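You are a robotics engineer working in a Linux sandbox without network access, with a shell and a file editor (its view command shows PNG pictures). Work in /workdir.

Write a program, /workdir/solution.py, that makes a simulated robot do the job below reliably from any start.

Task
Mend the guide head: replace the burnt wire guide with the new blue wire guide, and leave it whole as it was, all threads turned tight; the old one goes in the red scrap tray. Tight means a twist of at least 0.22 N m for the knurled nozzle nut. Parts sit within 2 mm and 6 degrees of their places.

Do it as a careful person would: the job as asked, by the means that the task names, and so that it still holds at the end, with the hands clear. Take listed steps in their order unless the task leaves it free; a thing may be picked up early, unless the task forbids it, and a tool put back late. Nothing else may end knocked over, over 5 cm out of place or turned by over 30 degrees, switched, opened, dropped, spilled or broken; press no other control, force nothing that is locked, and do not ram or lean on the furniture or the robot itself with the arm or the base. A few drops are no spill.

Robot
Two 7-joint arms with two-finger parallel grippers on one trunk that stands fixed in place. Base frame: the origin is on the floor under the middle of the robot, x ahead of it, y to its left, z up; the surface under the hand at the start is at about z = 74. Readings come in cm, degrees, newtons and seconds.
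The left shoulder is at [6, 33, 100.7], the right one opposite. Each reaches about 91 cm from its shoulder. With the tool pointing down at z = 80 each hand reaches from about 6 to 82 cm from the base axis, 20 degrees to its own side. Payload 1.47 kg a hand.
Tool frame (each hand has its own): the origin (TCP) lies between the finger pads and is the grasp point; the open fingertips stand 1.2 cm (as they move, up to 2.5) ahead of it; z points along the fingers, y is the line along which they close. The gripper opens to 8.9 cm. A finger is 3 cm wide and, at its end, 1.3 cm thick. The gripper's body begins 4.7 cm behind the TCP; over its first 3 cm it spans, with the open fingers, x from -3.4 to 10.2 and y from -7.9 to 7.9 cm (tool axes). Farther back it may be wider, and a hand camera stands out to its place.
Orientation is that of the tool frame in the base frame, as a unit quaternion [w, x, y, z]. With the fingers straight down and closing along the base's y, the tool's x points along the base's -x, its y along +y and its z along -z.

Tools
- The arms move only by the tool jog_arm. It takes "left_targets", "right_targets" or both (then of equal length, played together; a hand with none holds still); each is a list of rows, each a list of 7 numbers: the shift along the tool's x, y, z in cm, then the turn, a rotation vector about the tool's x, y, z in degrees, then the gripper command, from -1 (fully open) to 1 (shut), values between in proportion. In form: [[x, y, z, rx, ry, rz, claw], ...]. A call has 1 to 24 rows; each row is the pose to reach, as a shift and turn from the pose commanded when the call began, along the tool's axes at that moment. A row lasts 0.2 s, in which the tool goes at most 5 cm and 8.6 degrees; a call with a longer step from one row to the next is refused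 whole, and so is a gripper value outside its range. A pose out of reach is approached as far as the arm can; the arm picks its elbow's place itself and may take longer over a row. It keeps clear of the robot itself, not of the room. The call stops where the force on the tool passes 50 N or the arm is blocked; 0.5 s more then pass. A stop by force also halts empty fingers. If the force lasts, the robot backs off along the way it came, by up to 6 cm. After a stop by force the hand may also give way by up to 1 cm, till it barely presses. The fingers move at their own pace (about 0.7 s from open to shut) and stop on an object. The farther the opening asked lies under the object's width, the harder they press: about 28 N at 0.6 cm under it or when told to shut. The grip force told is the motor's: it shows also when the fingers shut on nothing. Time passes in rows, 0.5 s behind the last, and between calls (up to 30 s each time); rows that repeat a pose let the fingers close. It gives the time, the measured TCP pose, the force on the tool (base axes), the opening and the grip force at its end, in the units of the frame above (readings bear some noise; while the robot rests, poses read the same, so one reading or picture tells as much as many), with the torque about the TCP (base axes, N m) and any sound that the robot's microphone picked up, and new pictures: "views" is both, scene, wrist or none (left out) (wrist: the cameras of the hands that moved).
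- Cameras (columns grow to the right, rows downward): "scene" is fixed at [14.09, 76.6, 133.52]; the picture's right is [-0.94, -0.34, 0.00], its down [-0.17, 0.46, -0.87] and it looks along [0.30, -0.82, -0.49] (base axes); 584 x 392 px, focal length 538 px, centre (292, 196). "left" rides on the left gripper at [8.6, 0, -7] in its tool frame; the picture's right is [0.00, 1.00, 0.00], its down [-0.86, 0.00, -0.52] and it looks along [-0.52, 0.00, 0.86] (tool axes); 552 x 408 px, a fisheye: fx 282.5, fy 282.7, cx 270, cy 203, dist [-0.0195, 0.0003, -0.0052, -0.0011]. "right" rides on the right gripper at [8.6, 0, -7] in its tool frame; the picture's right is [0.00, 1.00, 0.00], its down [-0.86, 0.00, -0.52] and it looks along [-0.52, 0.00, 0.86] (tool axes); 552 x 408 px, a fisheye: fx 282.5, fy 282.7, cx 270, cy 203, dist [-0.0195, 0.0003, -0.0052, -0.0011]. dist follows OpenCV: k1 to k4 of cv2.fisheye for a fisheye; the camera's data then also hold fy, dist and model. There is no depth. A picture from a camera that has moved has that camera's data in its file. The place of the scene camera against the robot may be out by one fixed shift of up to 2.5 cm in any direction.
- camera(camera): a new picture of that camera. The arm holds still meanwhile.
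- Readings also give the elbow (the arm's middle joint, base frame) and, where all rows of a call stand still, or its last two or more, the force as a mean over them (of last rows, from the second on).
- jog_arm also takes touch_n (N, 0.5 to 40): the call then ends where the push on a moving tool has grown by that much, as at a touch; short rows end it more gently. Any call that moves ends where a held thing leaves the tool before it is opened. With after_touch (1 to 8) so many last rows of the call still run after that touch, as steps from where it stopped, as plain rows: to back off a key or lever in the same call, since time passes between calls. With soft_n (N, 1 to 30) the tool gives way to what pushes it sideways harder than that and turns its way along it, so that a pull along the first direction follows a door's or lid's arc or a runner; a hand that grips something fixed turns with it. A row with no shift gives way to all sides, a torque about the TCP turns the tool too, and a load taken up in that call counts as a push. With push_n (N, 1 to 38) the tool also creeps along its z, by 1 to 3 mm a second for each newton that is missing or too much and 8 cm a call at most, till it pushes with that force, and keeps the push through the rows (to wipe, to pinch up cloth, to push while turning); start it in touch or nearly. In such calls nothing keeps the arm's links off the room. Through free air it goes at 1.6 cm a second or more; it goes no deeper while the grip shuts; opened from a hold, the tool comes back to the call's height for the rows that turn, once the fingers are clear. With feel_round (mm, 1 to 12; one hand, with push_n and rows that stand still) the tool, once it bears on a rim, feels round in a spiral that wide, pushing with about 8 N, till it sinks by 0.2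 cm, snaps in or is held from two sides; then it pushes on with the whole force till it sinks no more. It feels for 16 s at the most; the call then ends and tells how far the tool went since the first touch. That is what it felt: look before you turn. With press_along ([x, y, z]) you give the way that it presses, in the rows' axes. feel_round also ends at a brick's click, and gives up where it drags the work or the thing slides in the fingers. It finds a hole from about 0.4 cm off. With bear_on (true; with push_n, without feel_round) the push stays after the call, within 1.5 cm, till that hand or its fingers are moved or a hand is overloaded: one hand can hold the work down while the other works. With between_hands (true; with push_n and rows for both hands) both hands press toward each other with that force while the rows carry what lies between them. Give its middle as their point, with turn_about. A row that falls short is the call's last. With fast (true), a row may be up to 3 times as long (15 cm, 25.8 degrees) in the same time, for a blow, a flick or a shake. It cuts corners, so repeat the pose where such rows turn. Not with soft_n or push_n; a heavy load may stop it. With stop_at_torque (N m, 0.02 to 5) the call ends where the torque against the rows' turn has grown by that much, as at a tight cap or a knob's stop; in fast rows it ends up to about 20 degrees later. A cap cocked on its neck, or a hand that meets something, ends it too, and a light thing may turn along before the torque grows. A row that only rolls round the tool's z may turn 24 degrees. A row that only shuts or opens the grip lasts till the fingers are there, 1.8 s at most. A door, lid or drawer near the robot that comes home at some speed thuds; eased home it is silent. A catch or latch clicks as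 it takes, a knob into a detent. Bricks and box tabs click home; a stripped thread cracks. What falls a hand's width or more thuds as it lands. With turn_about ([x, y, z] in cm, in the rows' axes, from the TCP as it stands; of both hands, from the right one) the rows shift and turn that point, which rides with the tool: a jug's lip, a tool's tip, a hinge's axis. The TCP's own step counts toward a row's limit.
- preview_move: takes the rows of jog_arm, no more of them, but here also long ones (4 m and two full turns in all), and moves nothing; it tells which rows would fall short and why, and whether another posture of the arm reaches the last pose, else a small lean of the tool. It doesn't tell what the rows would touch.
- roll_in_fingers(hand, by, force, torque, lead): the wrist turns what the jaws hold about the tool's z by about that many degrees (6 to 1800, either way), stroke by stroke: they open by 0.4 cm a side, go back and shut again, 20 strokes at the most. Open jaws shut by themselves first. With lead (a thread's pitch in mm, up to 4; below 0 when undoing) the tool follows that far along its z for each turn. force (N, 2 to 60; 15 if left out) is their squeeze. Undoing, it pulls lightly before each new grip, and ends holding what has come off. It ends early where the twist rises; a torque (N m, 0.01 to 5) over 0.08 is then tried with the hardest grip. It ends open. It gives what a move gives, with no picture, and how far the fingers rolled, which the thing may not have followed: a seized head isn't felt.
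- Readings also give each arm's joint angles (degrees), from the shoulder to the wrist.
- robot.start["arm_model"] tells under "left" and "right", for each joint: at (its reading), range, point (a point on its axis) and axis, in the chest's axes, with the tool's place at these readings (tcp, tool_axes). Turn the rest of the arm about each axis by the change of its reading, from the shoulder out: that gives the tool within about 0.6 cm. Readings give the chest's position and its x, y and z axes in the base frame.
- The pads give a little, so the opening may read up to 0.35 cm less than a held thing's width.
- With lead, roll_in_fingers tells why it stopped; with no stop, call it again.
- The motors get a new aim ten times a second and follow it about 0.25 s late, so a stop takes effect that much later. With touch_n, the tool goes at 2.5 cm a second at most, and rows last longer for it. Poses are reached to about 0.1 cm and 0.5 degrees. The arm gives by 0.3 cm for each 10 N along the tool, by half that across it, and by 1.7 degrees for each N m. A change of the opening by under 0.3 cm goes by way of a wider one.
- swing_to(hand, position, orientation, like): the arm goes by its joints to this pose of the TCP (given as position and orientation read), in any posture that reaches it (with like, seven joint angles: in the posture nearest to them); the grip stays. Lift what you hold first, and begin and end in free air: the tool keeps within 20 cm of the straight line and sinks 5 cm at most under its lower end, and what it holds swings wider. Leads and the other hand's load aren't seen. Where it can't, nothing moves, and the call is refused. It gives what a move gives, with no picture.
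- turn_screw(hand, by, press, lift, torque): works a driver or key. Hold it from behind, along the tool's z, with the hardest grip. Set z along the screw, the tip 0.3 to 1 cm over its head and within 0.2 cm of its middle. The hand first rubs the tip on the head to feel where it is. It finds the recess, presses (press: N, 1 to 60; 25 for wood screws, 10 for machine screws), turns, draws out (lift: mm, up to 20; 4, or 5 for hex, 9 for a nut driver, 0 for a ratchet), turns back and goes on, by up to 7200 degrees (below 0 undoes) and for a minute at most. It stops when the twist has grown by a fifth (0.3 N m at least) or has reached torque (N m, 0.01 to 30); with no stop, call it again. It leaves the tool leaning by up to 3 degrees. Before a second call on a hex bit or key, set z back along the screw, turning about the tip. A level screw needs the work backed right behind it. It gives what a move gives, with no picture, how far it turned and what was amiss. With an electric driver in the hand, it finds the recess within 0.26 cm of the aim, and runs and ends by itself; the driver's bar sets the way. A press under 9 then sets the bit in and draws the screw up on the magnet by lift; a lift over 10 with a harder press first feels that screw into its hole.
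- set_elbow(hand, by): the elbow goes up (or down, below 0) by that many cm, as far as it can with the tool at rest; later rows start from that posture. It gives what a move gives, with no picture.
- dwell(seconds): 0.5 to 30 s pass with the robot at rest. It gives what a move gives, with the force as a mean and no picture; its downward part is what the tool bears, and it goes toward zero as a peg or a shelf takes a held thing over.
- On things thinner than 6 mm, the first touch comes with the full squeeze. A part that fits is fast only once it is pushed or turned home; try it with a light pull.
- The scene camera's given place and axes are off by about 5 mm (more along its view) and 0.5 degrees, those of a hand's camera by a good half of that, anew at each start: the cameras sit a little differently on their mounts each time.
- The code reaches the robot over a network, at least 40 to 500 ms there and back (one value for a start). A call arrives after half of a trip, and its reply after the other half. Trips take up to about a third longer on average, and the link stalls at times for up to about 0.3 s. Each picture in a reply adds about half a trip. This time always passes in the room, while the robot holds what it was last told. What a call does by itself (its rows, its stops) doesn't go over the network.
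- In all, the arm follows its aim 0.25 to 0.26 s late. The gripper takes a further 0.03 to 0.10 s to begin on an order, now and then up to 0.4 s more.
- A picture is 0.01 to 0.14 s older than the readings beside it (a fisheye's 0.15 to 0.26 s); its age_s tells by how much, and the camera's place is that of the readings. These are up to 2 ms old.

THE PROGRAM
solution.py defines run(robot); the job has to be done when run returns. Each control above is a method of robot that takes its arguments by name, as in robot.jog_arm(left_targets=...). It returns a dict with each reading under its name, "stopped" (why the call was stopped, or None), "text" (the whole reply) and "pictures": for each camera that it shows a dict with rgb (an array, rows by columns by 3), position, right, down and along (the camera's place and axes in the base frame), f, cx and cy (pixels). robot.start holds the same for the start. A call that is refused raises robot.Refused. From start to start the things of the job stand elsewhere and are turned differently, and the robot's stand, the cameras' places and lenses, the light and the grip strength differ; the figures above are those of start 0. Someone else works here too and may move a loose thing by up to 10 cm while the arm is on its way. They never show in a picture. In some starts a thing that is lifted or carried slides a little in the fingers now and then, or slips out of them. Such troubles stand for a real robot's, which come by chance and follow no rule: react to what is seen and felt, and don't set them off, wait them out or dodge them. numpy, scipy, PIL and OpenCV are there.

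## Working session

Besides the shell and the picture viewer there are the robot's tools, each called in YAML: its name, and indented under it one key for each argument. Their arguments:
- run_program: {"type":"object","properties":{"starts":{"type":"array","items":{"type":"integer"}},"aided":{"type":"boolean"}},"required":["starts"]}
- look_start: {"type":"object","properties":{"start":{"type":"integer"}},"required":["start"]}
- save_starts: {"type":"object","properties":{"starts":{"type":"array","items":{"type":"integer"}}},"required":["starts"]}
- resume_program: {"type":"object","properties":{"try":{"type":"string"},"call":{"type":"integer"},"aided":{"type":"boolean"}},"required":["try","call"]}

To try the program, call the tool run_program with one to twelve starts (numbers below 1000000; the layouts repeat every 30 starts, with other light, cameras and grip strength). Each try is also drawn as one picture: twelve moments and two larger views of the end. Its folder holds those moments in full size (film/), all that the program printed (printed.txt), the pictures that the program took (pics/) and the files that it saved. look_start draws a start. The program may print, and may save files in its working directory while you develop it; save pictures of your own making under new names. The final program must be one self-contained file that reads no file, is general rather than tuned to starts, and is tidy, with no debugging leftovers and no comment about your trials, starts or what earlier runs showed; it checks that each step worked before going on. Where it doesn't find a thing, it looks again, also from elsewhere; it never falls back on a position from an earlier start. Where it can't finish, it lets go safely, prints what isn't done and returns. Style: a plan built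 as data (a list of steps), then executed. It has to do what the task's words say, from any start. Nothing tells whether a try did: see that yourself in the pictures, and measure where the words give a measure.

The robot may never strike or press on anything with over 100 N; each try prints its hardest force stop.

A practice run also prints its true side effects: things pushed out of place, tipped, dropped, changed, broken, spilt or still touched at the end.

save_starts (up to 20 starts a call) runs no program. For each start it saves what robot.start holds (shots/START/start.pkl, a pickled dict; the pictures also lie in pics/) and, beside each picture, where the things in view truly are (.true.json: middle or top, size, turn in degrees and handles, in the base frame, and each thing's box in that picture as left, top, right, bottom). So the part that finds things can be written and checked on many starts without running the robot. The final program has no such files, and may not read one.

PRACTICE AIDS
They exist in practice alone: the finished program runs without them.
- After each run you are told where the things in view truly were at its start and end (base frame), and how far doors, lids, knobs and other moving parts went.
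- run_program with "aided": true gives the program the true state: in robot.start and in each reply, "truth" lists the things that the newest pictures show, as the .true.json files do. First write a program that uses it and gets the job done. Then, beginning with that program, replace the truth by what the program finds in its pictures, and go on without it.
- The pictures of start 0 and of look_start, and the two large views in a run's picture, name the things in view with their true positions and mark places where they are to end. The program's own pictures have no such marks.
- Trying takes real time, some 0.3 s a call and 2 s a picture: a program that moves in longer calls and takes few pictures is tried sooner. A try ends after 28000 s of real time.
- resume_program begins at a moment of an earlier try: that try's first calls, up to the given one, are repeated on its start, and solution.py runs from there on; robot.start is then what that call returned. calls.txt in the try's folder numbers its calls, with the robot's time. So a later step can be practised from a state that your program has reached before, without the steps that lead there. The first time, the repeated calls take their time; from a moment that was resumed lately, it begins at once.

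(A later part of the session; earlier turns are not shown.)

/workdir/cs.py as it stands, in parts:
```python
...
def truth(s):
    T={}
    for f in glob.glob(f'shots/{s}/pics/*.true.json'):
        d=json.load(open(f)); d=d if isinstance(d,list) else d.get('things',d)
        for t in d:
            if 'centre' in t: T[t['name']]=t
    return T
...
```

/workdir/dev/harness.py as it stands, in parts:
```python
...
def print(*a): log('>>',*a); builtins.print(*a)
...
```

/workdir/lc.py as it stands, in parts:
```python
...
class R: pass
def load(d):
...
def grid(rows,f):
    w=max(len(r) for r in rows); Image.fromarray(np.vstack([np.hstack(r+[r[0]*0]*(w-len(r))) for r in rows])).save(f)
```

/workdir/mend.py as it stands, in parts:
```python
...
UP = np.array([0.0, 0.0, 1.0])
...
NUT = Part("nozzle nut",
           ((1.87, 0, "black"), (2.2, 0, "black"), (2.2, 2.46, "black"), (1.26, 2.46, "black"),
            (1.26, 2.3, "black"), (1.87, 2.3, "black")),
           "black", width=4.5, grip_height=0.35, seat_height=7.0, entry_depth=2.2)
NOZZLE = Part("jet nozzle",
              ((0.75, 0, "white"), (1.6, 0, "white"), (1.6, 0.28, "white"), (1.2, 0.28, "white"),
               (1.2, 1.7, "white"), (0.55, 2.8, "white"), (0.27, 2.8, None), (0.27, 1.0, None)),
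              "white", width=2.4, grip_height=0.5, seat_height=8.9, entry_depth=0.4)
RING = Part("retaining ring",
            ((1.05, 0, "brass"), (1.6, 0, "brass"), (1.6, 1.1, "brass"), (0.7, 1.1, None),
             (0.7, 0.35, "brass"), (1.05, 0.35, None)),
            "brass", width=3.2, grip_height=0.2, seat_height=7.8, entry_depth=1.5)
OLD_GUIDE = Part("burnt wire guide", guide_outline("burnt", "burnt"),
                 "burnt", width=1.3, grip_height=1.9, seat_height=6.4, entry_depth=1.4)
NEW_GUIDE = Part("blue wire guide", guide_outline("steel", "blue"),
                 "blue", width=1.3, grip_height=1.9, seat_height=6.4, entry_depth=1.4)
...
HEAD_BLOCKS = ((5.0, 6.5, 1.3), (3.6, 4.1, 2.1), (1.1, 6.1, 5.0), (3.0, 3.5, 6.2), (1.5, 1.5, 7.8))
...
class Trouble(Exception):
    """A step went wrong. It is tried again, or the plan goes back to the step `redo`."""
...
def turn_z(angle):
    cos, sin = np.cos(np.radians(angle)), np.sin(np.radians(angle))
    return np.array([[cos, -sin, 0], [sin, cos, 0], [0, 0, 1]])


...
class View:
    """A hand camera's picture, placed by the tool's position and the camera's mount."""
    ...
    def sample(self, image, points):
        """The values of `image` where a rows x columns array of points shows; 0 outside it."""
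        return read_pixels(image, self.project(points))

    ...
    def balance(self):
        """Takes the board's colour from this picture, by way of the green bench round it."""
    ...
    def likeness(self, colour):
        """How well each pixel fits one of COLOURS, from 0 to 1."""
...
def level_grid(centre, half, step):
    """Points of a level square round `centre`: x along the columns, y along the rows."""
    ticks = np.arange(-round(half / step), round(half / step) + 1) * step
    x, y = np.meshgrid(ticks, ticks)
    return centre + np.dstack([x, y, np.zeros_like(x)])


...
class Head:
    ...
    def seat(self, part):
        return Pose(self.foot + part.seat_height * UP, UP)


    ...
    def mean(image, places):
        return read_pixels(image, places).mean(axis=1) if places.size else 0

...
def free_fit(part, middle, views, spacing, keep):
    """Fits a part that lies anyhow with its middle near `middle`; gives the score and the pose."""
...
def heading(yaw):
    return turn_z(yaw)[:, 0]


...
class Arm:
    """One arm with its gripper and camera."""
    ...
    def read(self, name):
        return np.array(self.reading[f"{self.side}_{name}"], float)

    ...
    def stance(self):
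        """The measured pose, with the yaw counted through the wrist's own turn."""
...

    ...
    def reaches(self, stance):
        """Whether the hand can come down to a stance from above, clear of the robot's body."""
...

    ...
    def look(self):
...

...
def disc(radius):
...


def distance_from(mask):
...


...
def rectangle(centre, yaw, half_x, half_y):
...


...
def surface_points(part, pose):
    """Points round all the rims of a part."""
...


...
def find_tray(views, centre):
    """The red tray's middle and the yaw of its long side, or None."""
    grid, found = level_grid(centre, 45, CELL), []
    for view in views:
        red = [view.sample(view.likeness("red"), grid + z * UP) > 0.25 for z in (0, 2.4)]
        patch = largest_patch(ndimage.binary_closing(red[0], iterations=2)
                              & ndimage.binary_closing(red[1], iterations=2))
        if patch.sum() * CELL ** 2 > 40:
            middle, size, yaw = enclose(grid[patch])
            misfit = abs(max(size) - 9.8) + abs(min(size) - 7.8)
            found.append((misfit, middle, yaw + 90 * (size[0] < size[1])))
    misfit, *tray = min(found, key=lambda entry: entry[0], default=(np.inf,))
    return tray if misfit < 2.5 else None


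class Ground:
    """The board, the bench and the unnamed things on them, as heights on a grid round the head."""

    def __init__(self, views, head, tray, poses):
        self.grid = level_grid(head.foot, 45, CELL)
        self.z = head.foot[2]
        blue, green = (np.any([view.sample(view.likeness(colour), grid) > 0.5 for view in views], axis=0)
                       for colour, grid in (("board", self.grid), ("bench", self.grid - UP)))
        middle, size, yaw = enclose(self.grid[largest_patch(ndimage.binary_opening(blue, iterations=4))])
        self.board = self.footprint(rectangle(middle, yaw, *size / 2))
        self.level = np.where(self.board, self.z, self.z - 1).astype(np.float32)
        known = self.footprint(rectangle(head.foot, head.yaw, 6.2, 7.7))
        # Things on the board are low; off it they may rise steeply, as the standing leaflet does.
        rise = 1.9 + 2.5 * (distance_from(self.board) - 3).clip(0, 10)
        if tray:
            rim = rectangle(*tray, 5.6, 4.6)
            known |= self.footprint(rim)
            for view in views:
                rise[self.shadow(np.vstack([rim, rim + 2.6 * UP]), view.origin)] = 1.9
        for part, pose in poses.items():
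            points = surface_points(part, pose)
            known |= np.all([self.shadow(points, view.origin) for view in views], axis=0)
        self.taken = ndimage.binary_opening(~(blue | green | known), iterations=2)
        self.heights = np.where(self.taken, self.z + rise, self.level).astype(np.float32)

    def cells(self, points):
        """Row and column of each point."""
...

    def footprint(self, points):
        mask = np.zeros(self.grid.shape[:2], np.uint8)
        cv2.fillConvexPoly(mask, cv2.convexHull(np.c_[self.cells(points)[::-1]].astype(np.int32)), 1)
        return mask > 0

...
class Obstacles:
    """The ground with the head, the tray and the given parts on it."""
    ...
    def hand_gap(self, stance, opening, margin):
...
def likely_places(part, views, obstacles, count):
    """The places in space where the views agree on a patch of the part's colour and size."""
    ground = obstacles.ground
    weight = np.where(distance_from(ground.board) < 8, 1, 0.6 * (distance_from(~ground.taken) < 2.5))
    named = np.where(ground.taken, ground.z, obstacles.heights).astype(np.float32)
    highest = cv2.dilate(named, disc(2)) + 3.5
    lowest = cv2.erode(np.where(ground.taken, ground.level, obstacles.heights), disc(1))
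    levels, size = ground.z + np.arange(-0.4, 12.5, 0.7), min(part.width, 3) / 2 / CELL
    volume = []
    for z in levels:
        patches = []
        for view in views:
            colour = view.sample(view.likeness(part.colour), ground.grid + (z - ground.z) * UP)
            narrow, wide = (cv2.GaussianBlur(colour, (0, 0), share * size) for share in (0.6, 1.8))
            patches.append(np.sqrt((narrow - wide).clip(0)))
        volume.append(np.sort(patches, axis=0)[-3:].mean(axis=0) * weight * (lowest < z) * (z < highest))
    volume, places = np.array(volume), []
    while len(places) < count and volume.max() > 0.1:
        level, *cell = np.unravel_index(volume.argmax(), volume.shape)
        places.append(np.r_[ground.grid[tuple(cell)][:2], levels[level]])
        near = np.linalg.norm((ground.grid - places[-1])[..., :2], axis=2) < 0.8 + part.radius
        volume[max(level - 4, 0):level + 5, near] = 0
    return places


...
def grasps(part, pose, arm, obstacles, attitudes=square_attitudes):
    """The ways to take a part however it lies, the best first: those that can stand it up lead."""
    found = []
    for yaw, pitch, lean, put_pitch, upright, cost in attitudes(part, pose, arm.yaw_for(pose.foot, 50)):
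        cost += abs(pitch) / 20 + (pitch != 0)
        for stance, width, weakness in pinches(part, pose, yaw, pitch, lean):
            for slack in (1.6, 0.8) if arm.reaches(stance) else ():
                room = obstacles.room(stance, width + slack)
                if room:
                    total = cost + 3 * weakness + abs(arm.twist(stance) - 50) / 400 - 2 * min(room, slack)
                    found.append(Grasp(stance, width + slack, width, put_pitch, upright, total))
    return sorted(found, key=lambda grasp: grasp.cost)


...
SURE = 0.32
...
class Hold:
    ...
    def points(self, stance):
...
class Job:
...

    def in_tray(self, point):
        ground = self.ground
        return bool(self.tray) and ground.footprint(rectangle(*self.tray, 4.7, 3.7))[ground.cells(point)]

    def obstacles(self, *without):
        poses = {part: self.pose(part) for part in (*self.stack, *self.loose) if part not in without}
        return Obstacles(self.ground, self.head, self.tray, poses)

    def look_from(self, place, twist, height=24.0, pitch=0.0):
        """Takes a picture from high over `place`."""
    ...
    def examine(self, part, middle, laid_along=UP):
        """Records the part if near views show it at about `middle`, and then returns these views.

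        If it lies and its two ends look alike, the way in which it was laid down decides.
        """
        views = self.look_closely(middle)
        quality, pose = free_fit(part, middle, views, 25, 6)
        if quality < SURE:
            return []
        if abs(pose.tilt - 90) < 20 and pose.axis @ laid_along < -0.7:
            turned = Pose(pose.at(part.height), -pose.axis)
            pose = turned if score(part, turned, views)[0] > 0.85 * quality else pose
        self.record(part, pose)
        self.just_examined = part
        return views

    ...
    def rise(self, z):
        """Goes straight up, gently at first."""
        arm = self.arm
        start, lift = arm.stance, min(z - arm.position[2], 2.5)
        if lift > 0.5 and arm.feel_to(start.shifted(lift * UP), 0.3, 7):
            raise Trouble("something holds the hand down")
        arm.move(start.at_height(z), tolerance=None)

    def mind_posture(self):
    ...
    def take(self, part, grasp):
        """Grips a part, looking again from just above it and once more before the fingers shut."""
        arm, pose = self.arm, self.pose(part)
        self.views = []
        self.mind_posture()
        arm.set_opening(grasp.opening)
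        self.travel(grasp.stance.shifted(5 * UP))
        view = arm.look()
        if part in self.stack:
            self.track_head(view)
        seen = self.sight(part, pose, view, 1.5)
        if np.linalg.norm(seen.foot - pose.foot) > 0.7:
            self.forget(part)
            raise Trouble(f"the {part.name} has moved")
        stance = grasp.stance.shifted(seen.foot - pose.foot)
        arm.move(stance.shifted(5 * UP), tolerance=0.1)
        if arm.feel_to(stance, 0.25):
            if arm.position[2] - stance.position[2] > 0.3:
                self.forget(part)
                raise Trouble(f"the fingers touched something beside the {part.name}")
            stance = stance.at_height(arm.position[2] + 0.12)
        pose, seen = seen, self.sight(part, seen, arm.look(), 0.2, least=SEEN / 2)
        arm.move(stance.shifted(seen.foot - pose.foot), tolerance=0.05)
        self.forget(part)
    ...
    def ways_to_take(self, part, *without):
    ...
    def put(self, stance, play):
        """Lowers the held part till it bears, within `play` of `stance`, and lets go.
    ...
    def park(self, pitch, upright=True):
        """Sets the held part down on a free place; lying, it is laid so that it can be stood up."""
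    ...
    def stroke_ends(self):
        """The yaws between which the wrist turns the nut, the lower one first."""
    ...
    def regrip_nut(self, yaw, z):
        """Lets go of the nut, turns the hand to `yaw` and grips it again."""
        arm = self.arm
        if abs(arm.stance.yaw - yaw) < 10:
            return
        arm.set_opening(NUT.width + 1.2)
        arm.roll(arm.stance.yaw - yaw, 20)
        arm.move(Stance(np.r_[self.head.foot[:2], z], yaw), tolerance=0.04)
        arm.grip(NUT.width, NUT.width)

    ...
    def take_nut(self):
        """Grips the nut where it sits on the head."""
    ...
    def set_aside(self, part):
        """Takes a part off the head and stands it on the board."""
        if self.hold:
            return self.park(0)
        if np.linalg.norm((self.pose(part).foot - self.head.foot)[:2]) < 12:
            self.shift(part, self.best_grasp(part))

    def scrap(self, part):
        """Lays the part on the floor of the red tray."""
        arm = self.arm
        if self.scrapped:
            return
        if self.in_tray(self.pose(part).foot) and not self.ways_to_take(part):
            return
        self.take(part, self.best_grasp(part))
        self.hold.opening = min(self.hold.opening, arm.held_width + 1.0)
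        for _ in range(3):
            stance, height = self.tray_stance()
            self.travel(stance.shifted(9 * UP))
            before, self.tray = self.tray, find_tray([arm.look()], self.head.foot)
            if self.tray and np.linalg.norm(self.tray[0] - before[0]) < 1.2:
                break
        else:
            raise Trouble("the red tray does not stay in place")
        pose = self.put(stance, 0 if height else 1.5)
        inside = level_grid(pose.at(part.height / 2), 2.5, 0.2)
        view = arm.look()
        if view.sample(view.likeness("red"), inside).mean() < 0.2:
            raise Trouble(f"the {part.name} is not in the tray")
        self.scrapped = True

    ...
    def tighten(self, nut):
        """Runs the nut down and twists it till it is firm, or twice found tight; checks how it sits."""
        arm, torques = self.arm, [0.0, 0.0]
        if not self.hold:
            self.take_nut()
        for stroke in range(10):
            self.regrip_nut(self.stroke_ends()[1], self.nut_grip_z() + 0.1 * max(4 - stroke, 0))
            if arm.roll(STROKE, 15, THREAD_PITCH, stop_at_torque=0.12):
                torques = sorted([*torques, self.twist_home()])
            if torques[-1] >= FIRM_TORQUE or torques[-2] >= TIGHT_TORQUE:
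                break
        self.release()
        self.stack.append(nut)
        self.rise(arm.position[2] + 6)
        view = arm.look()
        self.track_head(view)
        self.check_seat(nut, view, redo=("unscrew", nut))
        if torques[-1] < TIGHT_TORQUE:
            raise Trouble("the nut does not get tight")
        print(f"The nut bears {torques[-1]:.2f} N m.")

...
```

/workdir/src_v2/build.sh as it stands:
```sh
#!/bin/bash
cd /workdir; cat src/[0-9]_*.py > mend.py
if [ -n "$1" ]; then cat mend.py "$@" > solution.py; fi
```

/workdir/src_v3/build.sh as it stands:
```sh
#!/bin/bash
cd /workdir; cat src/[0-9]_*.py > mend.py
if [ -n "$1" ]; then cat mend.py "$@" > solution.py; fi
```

```bash
cd /workdir && python3 - <<'E'
def sub(f,a,b):
    s=open(f).read(); assert s.count(a)==1,(f,a,s.count(a)); open(f,'w').write(s.replace(a,b))
J='src/5_job.py'; M='src/4_map.py'
sub(M,'''        red = [view.sample(view.likeness("red"), grid + z * UP) > 0.25 for z in (0, 2.4)]
''','''        redness = view.likeness("red") - view.likeness("burnt")
        red = [view.sample(redness, grid + z * UP) > 0.25 for z in (0, 2.4)]
''')
sub(M,'''    return tray if misfit < 2.5 else None

''','''    return tray if misfit < 2.5 else None


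def shows_tray(view, tray):
    """Whether the view shows red, and no bare ground, where the tray should be."""
    middle, yaw = tray
    floor = middle + (level_grid(np.zeros(3), 1, 0.05) * (4.4, 3.4, 0)) @ turn_z(yaw).T
    red, board, bench = (np.mean([view.sample(view.likeness(colour), floor + z * UP) > 0.5 for z in (0, 2)])
                         for colour in ("red", "board", "bench"))
    return red > 0.2 and board + bench < 0.03

''')
sub(M,'''        known = self.footprint(rectangle(head.foot, head.yaw, 6.2, 7.7))
''','''        *plate, thickness = HEAD_BLOCKS[0]
        under_head = self.footprint(rectangle(head.foot, head.yaw, *plate))
        self.solid = cv2.erode(self.level + thickness * under_head, disc(1))
        known = distance_from(under_head) < 1.3
''')
sub(M,'''    def footprint(self, points):
''','''    def buries(self, points):
        """Whether the points reach well into the bench, the board or the head's foot."""
        return (points[:, 2] - self.solid[self.cells(points)]).min() < -0.5

    def footprint(self, points):
''')
sub(M,'''    named = np.where(''','''    weight[ground.grid[..., 0] < 18] = 0  # The robot's own stand.
    named = np.where(''')
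sub(M,'''            for slack in (1.6, 0.8) if arm.reaches(stance) else ():
''','''            if not arm.reaches(stance) or obstacles.hand_gap(stance, width, 0) < -0.3:
                continue
            for slack in (1.6, 0.8):
''')
sub(J,'''        quality, pose = free_fit(part, middle, views, 25, 6)
        if quality < SURE:
            return []
''','''        for _ in range(3):
            quality, pose = free_fit(part, middle, views, 25, 6)
            before, middle = middle, pose.at(part.height / 2)
            if np.linalg.norm(middle - before) < 0.8:
                break
        if quality < SURE or self.ground.buries(surface_points(part, pose)):
            return []
''')
sub(J,'''    def in_tray(self, point):
        ground = self.ground
        return bool(self.tray) and ground.footprint(rectangle(*self.tray, 4.7, 3.7))[ground.cells(point)]
''','''    def in_head(self, part):
        """Whether the part is in its seat or, if it is the nut, anywhere on its thread."""
        distance = np.linalg.norm(self.pose(part).foot - self.head.seat(part).foot)
        return part in self.stack or (part is NUT and distance < 1.0)

    def in_tray(self, part):
        middle = self.pose(part).at(part.height / 2)
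        if not self.tray:
            return False
        return (np.abs((middle - self.tray[0]) @ turn_z(self.tray[1])) < (4.3, 3.3, 2.4)).all()
''')
sub(J,'''        arm = self.arm
        self.take_nut()
        for stroke in range(10):
            self.regrip_nut(self.stroke_ends()[0]''','''        arm = self.arm
        if not self.in_head(nut):
            return
        self.take_nut()
        for stroke in range(10):
            self.regrip_nut(self.stroke_ends()[0]''')
sub(J,'''            return self.park(0)
''','''            return self.park(0)
        if part is NUT and self.in_head(NUT):
            raise Trouble("the nut is back on its thread", redo=("unscrew", NUT))
''')
sub(J,'''        if self.scrapped:
            return
        if self.in_tray(self.pose(part).foot) and not self.ways_to_take(part):
            return
''','''        if self.scrapped or self.in_tray(part):
            return
''')
sub(J,'''            before, self.tray = self.tray, find_tray([arm.look()], self.head.foot)
            if self.tray and np.linalg.norm(self.tray[0] - before[0]) < 1.2:
                break
        else:
            raise Trouble("the red tray does not stay in place")
        pose = self.put(stance, 0 if height else 1.5)
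        inside = level_grid(pose.at(part.height / 2), 2.5, 0.2)
        view = arm.look()
        if view.sample(view.likeness("red"), inside).mean() < 0.2:
            raise''','''            view = arm.look()
            if shows_tray(view, self.tray):
                break
            self.tray = find_tray([view], self.head.foot)
        else:
            raise Trouble("the red tray does not stay in place")
        self.put(stance, 0 if height else 1.5)
        if not shows_tray(arm.look(), self.tray):
            raise''')
sub(J,'''        self.pose(part)
        if part in self.stack:
            return
''','''        if self.in_head(part):
            return
''')
sub(J,'''        if not self.hold:
            self.take_nut()
''','''        if not self.hold:
            if not self.in_head(nut):
                raise Trouble("the nut is not on the head", redo=("fit", nut))
            self.take_nut()
''')
sub(J,'''        """Lets go of the nut, turns the hand to `yaw` and grips it again."""
        arm = self.arm
        if abs(arm.stance.yaw - yaw) < 10:
            return
''','''        """Lets go of the nut, turns the hand to `yaw` over the head's axis and grips it again."""
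        arm = self.arm
        if abs(arm.stance.yaw - yaw) < 10 and np.linalg.norm((arm.position - self.head.foot)[:2]) < 0.2:
            return
''')
E
src/build.sh
cat > t15.py <<'E'
from lc import *
import mend
st,calls=pickle.load(open('runs/028_start11/calls.pkl','rb')); T=open('runs/028_start11/out.txt').read()
def ld(side,ncal):
    r=R(); r.start=st; arm=Arm(r,side); mount=arm.mount
    cur=None
    for l in T.split('\n'):
        m=re.search(r'survey (left|right)',l)
        if m: cur=m[1]
        m=re.search(r'\[(\d+)\] head \[(.*?)\] (\S+) moved .* n \d+ \[(.*?)\]',l)
        if m and cur==side and int(m[1])<=ncal: mount=mount+np.array(m[4].split(),float); head=Head(np.array(m[2].split(),float),float(m[3]))
    ids=[i+1 for i,(n,k,c) in enumerate(calls) if side in c['pictures']]
    def mk(i,bc=None):
        c=calls[i-1][2]; P=c['pictures'][side]; return View({**P,'rgb':cv2.imdecode(P['png'],1)},np.array(c[side+'_position']),mount,bc)
    S=[i for i in ids if i<=ncal][-7:-3]; bc=mk(S[0]).balance()
    return arm,head,[mk(i,bc) for i in S],lambda n:[mk(i,bc) for i in [i for i in ids if i<=n][-3:]]
for side,ncal,n,mid in (('right',887,901,(61.67,22.24,77.49)),('left',1140,1153,(61.16,22.02,77.6)),('left',817,868,(36.68,8.08,76.44))):
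    arm,head,S,near=ld(side,ncal); V=near(n); middle=np.array(mid)
    for _ in range(4):
        q,p=free_fit(NUT,middle,V,25,6); middle=p.at(1.23); print(q,middle,p.tilt)
    tray=find_tray(S,head.foot); g=Ground(S+V,head,tray,{NUT:p}); ob=Obstacles(g,head,tray,{}); print('buried',g.buries(surface_points(NUT,p)))
    for at in (square_attitudes,skew_attitudes):
        G=grasps(NUT,p,arm,ob,at); print(len(G),G[:1])
    if n==901:
        Image.fromarray(((ob.heights-73.5)*10).clip(0,255).astype(np.uint8)).resize((722,722),0).save('/tmp/h.png')
        grid([[v.rgb.astype(np.uint8) for v in V]],'/tmp/o.png')
E
python3 t15.py
```

```text
0.3392514020435293 [63.24 22.9  76.88] 140.04216466463012
0.5844540875886154 [64.17 23.29 75.28] 179.26674662067353
0.5854986375530391 [64.21 23.31 75.19] 178.801546581617
0.5856810945240465 [64.2 23.3 75.2] 179.07648222988436
buried False
0 []
0 []
0.17792654311728376 [63.33 23.13 76.94] 111.39841284946391
0.7702853470823103 [64.18 23.3  75.4 ] 179.1600225257239
0.7695405848399575 [64.18 23.3  75.37] 179.2999126459982
0.7713331852050126 [64.18 23.3  75.36] 179.50269474387025
buried False
272 [Grasp(stance=Stance(position=array([64.27, 24.41, 76.58]), yaw=np.float64(265.5425567425674), pitch=20), opening=np.float64(5.9981782901742715), width=np.float64(4.398178290174272), put_pitch=np.float64(33.0), leaves_upright=np.False_, cost=np.float64(34.946458447896426))]
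88 [Grasp(stance=Stance(position=array([64.24, 24.05, 76.67]), yaw=np.float64(265.5425567425674), pitch=30), opening=np.float64(5.9981782901742715), width=np.float64(4.398178290174272), put_pitch=30, leaves_upright=False, cost=np.float64(40.06542181847483))]
0.35756775452668255 [36.94  7.93 76.1 ] 101.96927147793787
0.35645516713152037 [36.93  8.2  76.06] 101.73384603084494
0.3595560215694173 [36.93  8.14 76.03] 101.81955609971065
0.3589371143868985 [36.92  8.14 76.04] 78.09359142714328
buried True
0 []
0 []
```

```bash
cd /workdir && cat > t14.py <<'E'
import os; os.environ['OMP_NUM_THREADS']='1'
from lc import *
import glob
from multiprocessing import Pool
def vals(view,tray):
    middle, yaw = tray
    floor = middle + (level_grid(np.zeros(3), 1, 0.05) * (4.4, 3.4, 0)) @ turn_z(yaw).T
    red, board, bench = (np.mean([view.sample(view.likeness(colour), floor + z * UP) > 0.5 for z in (0, 2)]) for colour in ("red", "board", "bench"))
    return round(float(red),2),round(float(board+bench),3)
def one(d):
    try: r=load(d)
    except Exception as e: return []
    out=[]; side=r.arm.side
    sc=[(int(m[1]),m[2]) for m in re.finditer(r'\[(\d+)\] t \S+ (\w+)',r.T)]
    n=[i for i in r.ids][1:5]; tray=find_tray([r.view(i) for i in n],r.head.foot)
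    if not tray: return [(d,'no tray')]
    for k,n in enumerate(r.ids):
        step=[s for k,s in sc if k<n and s not in('locate',)][-1]; c=r.calls[n-1][2]
        if step=='scrap' and 0.5<c[side+'_width']<3.4 and c[side+'_finger_force']>10:
            for m in r.ids[k:k+2]:
                v=r.view(m); t=v.truth.get('red')
                out.append((d,m,vals(v,tray),round(float(np.linalg.norm((tray[0]-t['centre'])[:2])),1) if t else None,[''.join('.Y'[bool(shows_tray(v,(tray[0]+s*heading(a),tray[1])))] for a in range(0,360,45)) for s in (0.5,1,1.5,2,3)]))
    return out
D=[d[5:] for d in sorted(glob.glob('runs/0[12]*')) if os.path.exists(d+'/calls.pkl') and os.path.exists(d+'/out.txt') and d[5:8]>='015']
with Pool(2) as P: R=sum(P.map(one,D),[])
for x in R: print(*x)
E
python3 t14.py
```

```text
016_start1 174 (0.99, 0.0) 0.1 ['YYYYYYYY', 'YYYY.YYY', 'YY....YY', '........', '........']
016_start1 180 (0.99, 0.0) 0.1 ['YYYYYYYY', 'YYYYYYYY', 'YYY....Y', '........', '........']
016_start1 180 (0.99, 0.0) 0.1 ['YYYYYYYY', 'YYYYYYYY', 'YYY....Y', '........', '........']
016_start1 187 (0.88, 0.0) 0.1 ['YYYYYYYY', 'YYYYYYYY', 'YYY....Y', 'Y.......', 'Y.......']
017_start18 165 (0.96, 0.0) 0.1 ['YYYYYYYY', 'YYYYYYYY', '.Y.....Y', '........', '........']
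017_start18 172 (0.82, 0.0) 0.1 ['YYYYYYYY', 'YYYYYYYY', 'YY.....Y', '........', '........']
017_start20 165 (0.97, 0.0) 0.2 ['YYYYYYYY', 'YYYYYYYY', '.Y......', '........', '........']
017_start20 172 (0.85, 0.0) 0.2 ['YYYYYYYY', 'YYYYYYYY', 'YYY....Y', '........', '........']
017_start3 204 (0.69, 0.0) 0.0 ['YYYYYYYY', 'YYYYYYYY', '....YYY.', '.....Y..', '........']
017_start3 211 (0.7, 0.0) 0.0 ['YYYYYYYY', 'YYYYYYYY', '....YYY.', '........', '........']
017_start7 186 (0.94, 0.0) 0.1 ['YYYYYYYY', 'YYYYYYYY', 'YYYYY...', '..Y.....', '........']
017_start7 193 (0.8, 0.0) 0.1 ['YYYYYYYY', 'YYYYYYYY', 'YYYYY..Y', '..YY....', '........']
019_start16 269 (0.93, 0.0) 0.2 ['YYYYYYYY', 'YYYYYYYY', '..YYY...', '..Y.....', '........']
019_start16 276 (0.83, 0.0) 0.2 ['YYYYYYYY', 'YYYYYYY.', '..YYY...', '..YY....', '........']
019_start2 286 (0.83, 0.098) 2.2 ['........', '......Y.', '.....YY.', '.....YY.', '.....YY.']
019_start2 293 (0.66, 0.073) 2.2 ['........', '.....YY.', '.....YY.', '.....YY.', '......Y.']
021_start0 225 (0.95, 0.0) 0.2 ['YYYYYYYY', 'YYY...YY', '........', '........', '........']
021_start0 232 (0.85, 0.0) 0.2 ['YYYYYYYY', 'YYY...YY', '........', '........', '........']
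021_start10 268 (0.99, 0.0) 0.2 ['YYYYYYYY', 'YYYYYYYY', '.Y.....Y', '........', '........']
021_start10 275 (0.87, 0.0) 0.2 ['YYYYYYYY', 'YYYYYYYY', 'YY.....Y', '........', '........']
021_start11 217 (0.98, 0.0) 0.1 ['YYYYYYYY', 'YYYYYYYY', '.....Y..', '........', '........']
021_start11 224 (0.88, 0.0) 0.1 ['YYYYYYYY', 'YY.YYYYY', '.....YYY', '......Y.', '........']
021_start12 249 (0.97, 0.0) 0.2 ['YYYYYYYY', 'YYYYYYYY', '.YYY....', '..Y.....', '........']
021_start12 256 (0.83, 0.0) 0.2 ['YYYYYYYY', 'YYYYYY.Y', '.YYY....', '.YY.....', '..Y.....']
021_start13 225 (0.98, 0.0) 0.2 ['YYYYYYYY', 'YYYY.YYY', 'YY.....Y', '........', '........']
021_start13 232 (0.87, 0.0) 0.2 ['YYYYYYYY', 'YYYY.YYY', 'YY.....Y', 'Y.......', '........']
021_start5 212 (0.99, 0.0) 0.2 ['YYYYYYYY', 'YYYYYYYY', 'Y.Y...YY', '........', '........']
021_start5 219 (0.87, 0.0) 0.2 ['YYYYYYYY', 'YYYYYYYY', 'Y.Y...YY', '........', '........']
021_start6 292 (0.92, 0.0) 0.2 ['YYYYYYYY', 'YYYYYYYY', '...YYY..', '........', '........']
021_start6 299 (0.74, 0.0) 0.2 ['YYYYYYYY', 'YYYYYYYY', '.YYYYY..', '........', '........']
021_start8 302 (0.97, 0.0) 0.2 ['YYYYYYYY', 'YYYYYYYY', 'YY....YY', '........', '........']
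021_start8 309 (0.85, 0.0) 0.2 ['YYYYYYYY', 'YYYYYYYY', 'YY....YY', 'Y.......', '........']
027_start14 195 (0.99, 0.0) 0.2 ['YYYYYYYY', 'YYYYYYYY', 'Y.......', '........', '........']
027_start14 202 (0.88, 0.0) 0.2 ['YYYYYYYY', 'YYYYYYYY', 'Y.....YY', '........', '........']
027_start19 223 (0.94, 0.0) 0.2 ['YYYYYYYY', '.YYYYYYY', '...YYY..', '........', '........']
027_start19 230 (0.71, 0.0) 0.2 ['YYYYYYYY', 'YYYYYYYY', '...YYY..', '...Y.Y..', '........']
027_start24 276 (0.98, 0.0) 0.2 ['YYYYYYYY', '.YYYYYYY', '...YYY..', '........', '........']
027_start24 283 (0.86, 0.0) 0.2 ['YYYYYYYY', 'YYYYYYYY', '...YYY..', '....Y...', '........']
027_start27 317 (0.98, 0.0) 0.2 ['YYYYYYYY', 'YYYYYYYY', 'Y.Y.....', '........', '........']
027_start27 324 (0.88, 0.0) 0.2 ['YYYYYYYY', 'YYYYYYYY', 'Y.....YY', '........', '........']
027_start5 298 (0.92, 0.0) 0.1 ['YYYYYYYY', 'YYYYYYYY', 'YYYYY...', '..Y.....', '........']
027_start5 305 (0.81, 0.0) 0.1 ['YYYYYYYY', 'YYYYYYYY', 'YYYYY..Y', '..YY....', '........']
027_start6 206 (0.95, 0.0) 0.1 ['YYYYYYYY', 'YYYY.YYY', 'YYY....Y', '........', '........']
027_start6 213 (0.86, 0.0) 0.1 ['YYYYYYYY', 'YYYY.YYY', 'YYY....Y', 'Y.......', '........']
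028_start10 389 (0.96, 0.0) 0.2 ['YYYYYYYY', 'YYYYYYYY', '...YYY..', '........', '........']
028_start10 396 (0.82, 0.0) 0.2 ['YYYYYYYY', 'YYYYYYYY', '..YYYY..', '....Y...', '........']
028_start27 336 (0.93, 0.0) 0.2 ['YYYYYYYY', 'YYYYYYYY', 'Y.YYY...', '........', '........']
028_start27 353 (0.23, 0.0) 0.2 ['..YYYYY.', '..YYYYY.', '...YYYY.', '.....YY.', '......Y.']
028_start27 400 (0.94, 0.0) 0.2 ['YYYYYYYY', 'YYYYYYYY', 'Y.YYY...', '...Y....', '...Y....']
028_start27 407 (0.71, 0.0) 0.2 ['YYYYYYYY', 'YYYYYYYY', 'Y.YYY..Y', '...Y....', '........']
028_start3 323 (0.64, 0.0) 0.1 ['YYYYYYYY', 'YYYYYYYY', '....Y.Y.', '........', '........']
028_start3 330 (0.71, 0.0) 0.1 ['YYYYYYYY', 'YYYYYYYY', 'Y.Y.Y.YY', '........', '........']
028_start8 269 (0.53, 0.0) 0.2 ['YYYYYYYY', 'YYYYYYYY', 'YY.....Y', '........', '........']
028_start8 276 (0.69, 0.0) 0.2 ['YYYYYYYY', 'YYYYYYYY', 'YY.....Y', 'Y.......', '........']
```

```bash
cd /workdir && sed -i 's/return red > 0.2 and board/return red > 0.3 and board/' src/4_map.py && cat > dev/d2.py <<'E'
SEED=5
def DROPS(rng):
    S=[('set_aside',NUT),('set_aside',NOZZLE),('set_aside',RING),('scrap',OLD_GUIDE),('fit',NEW_GUIDE),('fit',RING),('fit',NOZZLE),('fit',NUT)]
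    return [S[i] for i in rng.permutation(8)[:3]]
E
src/build.sh dev/harness.py dev/drops.py dev/d2.py; python3 -c "import solution"
```

```text
(no output)
```

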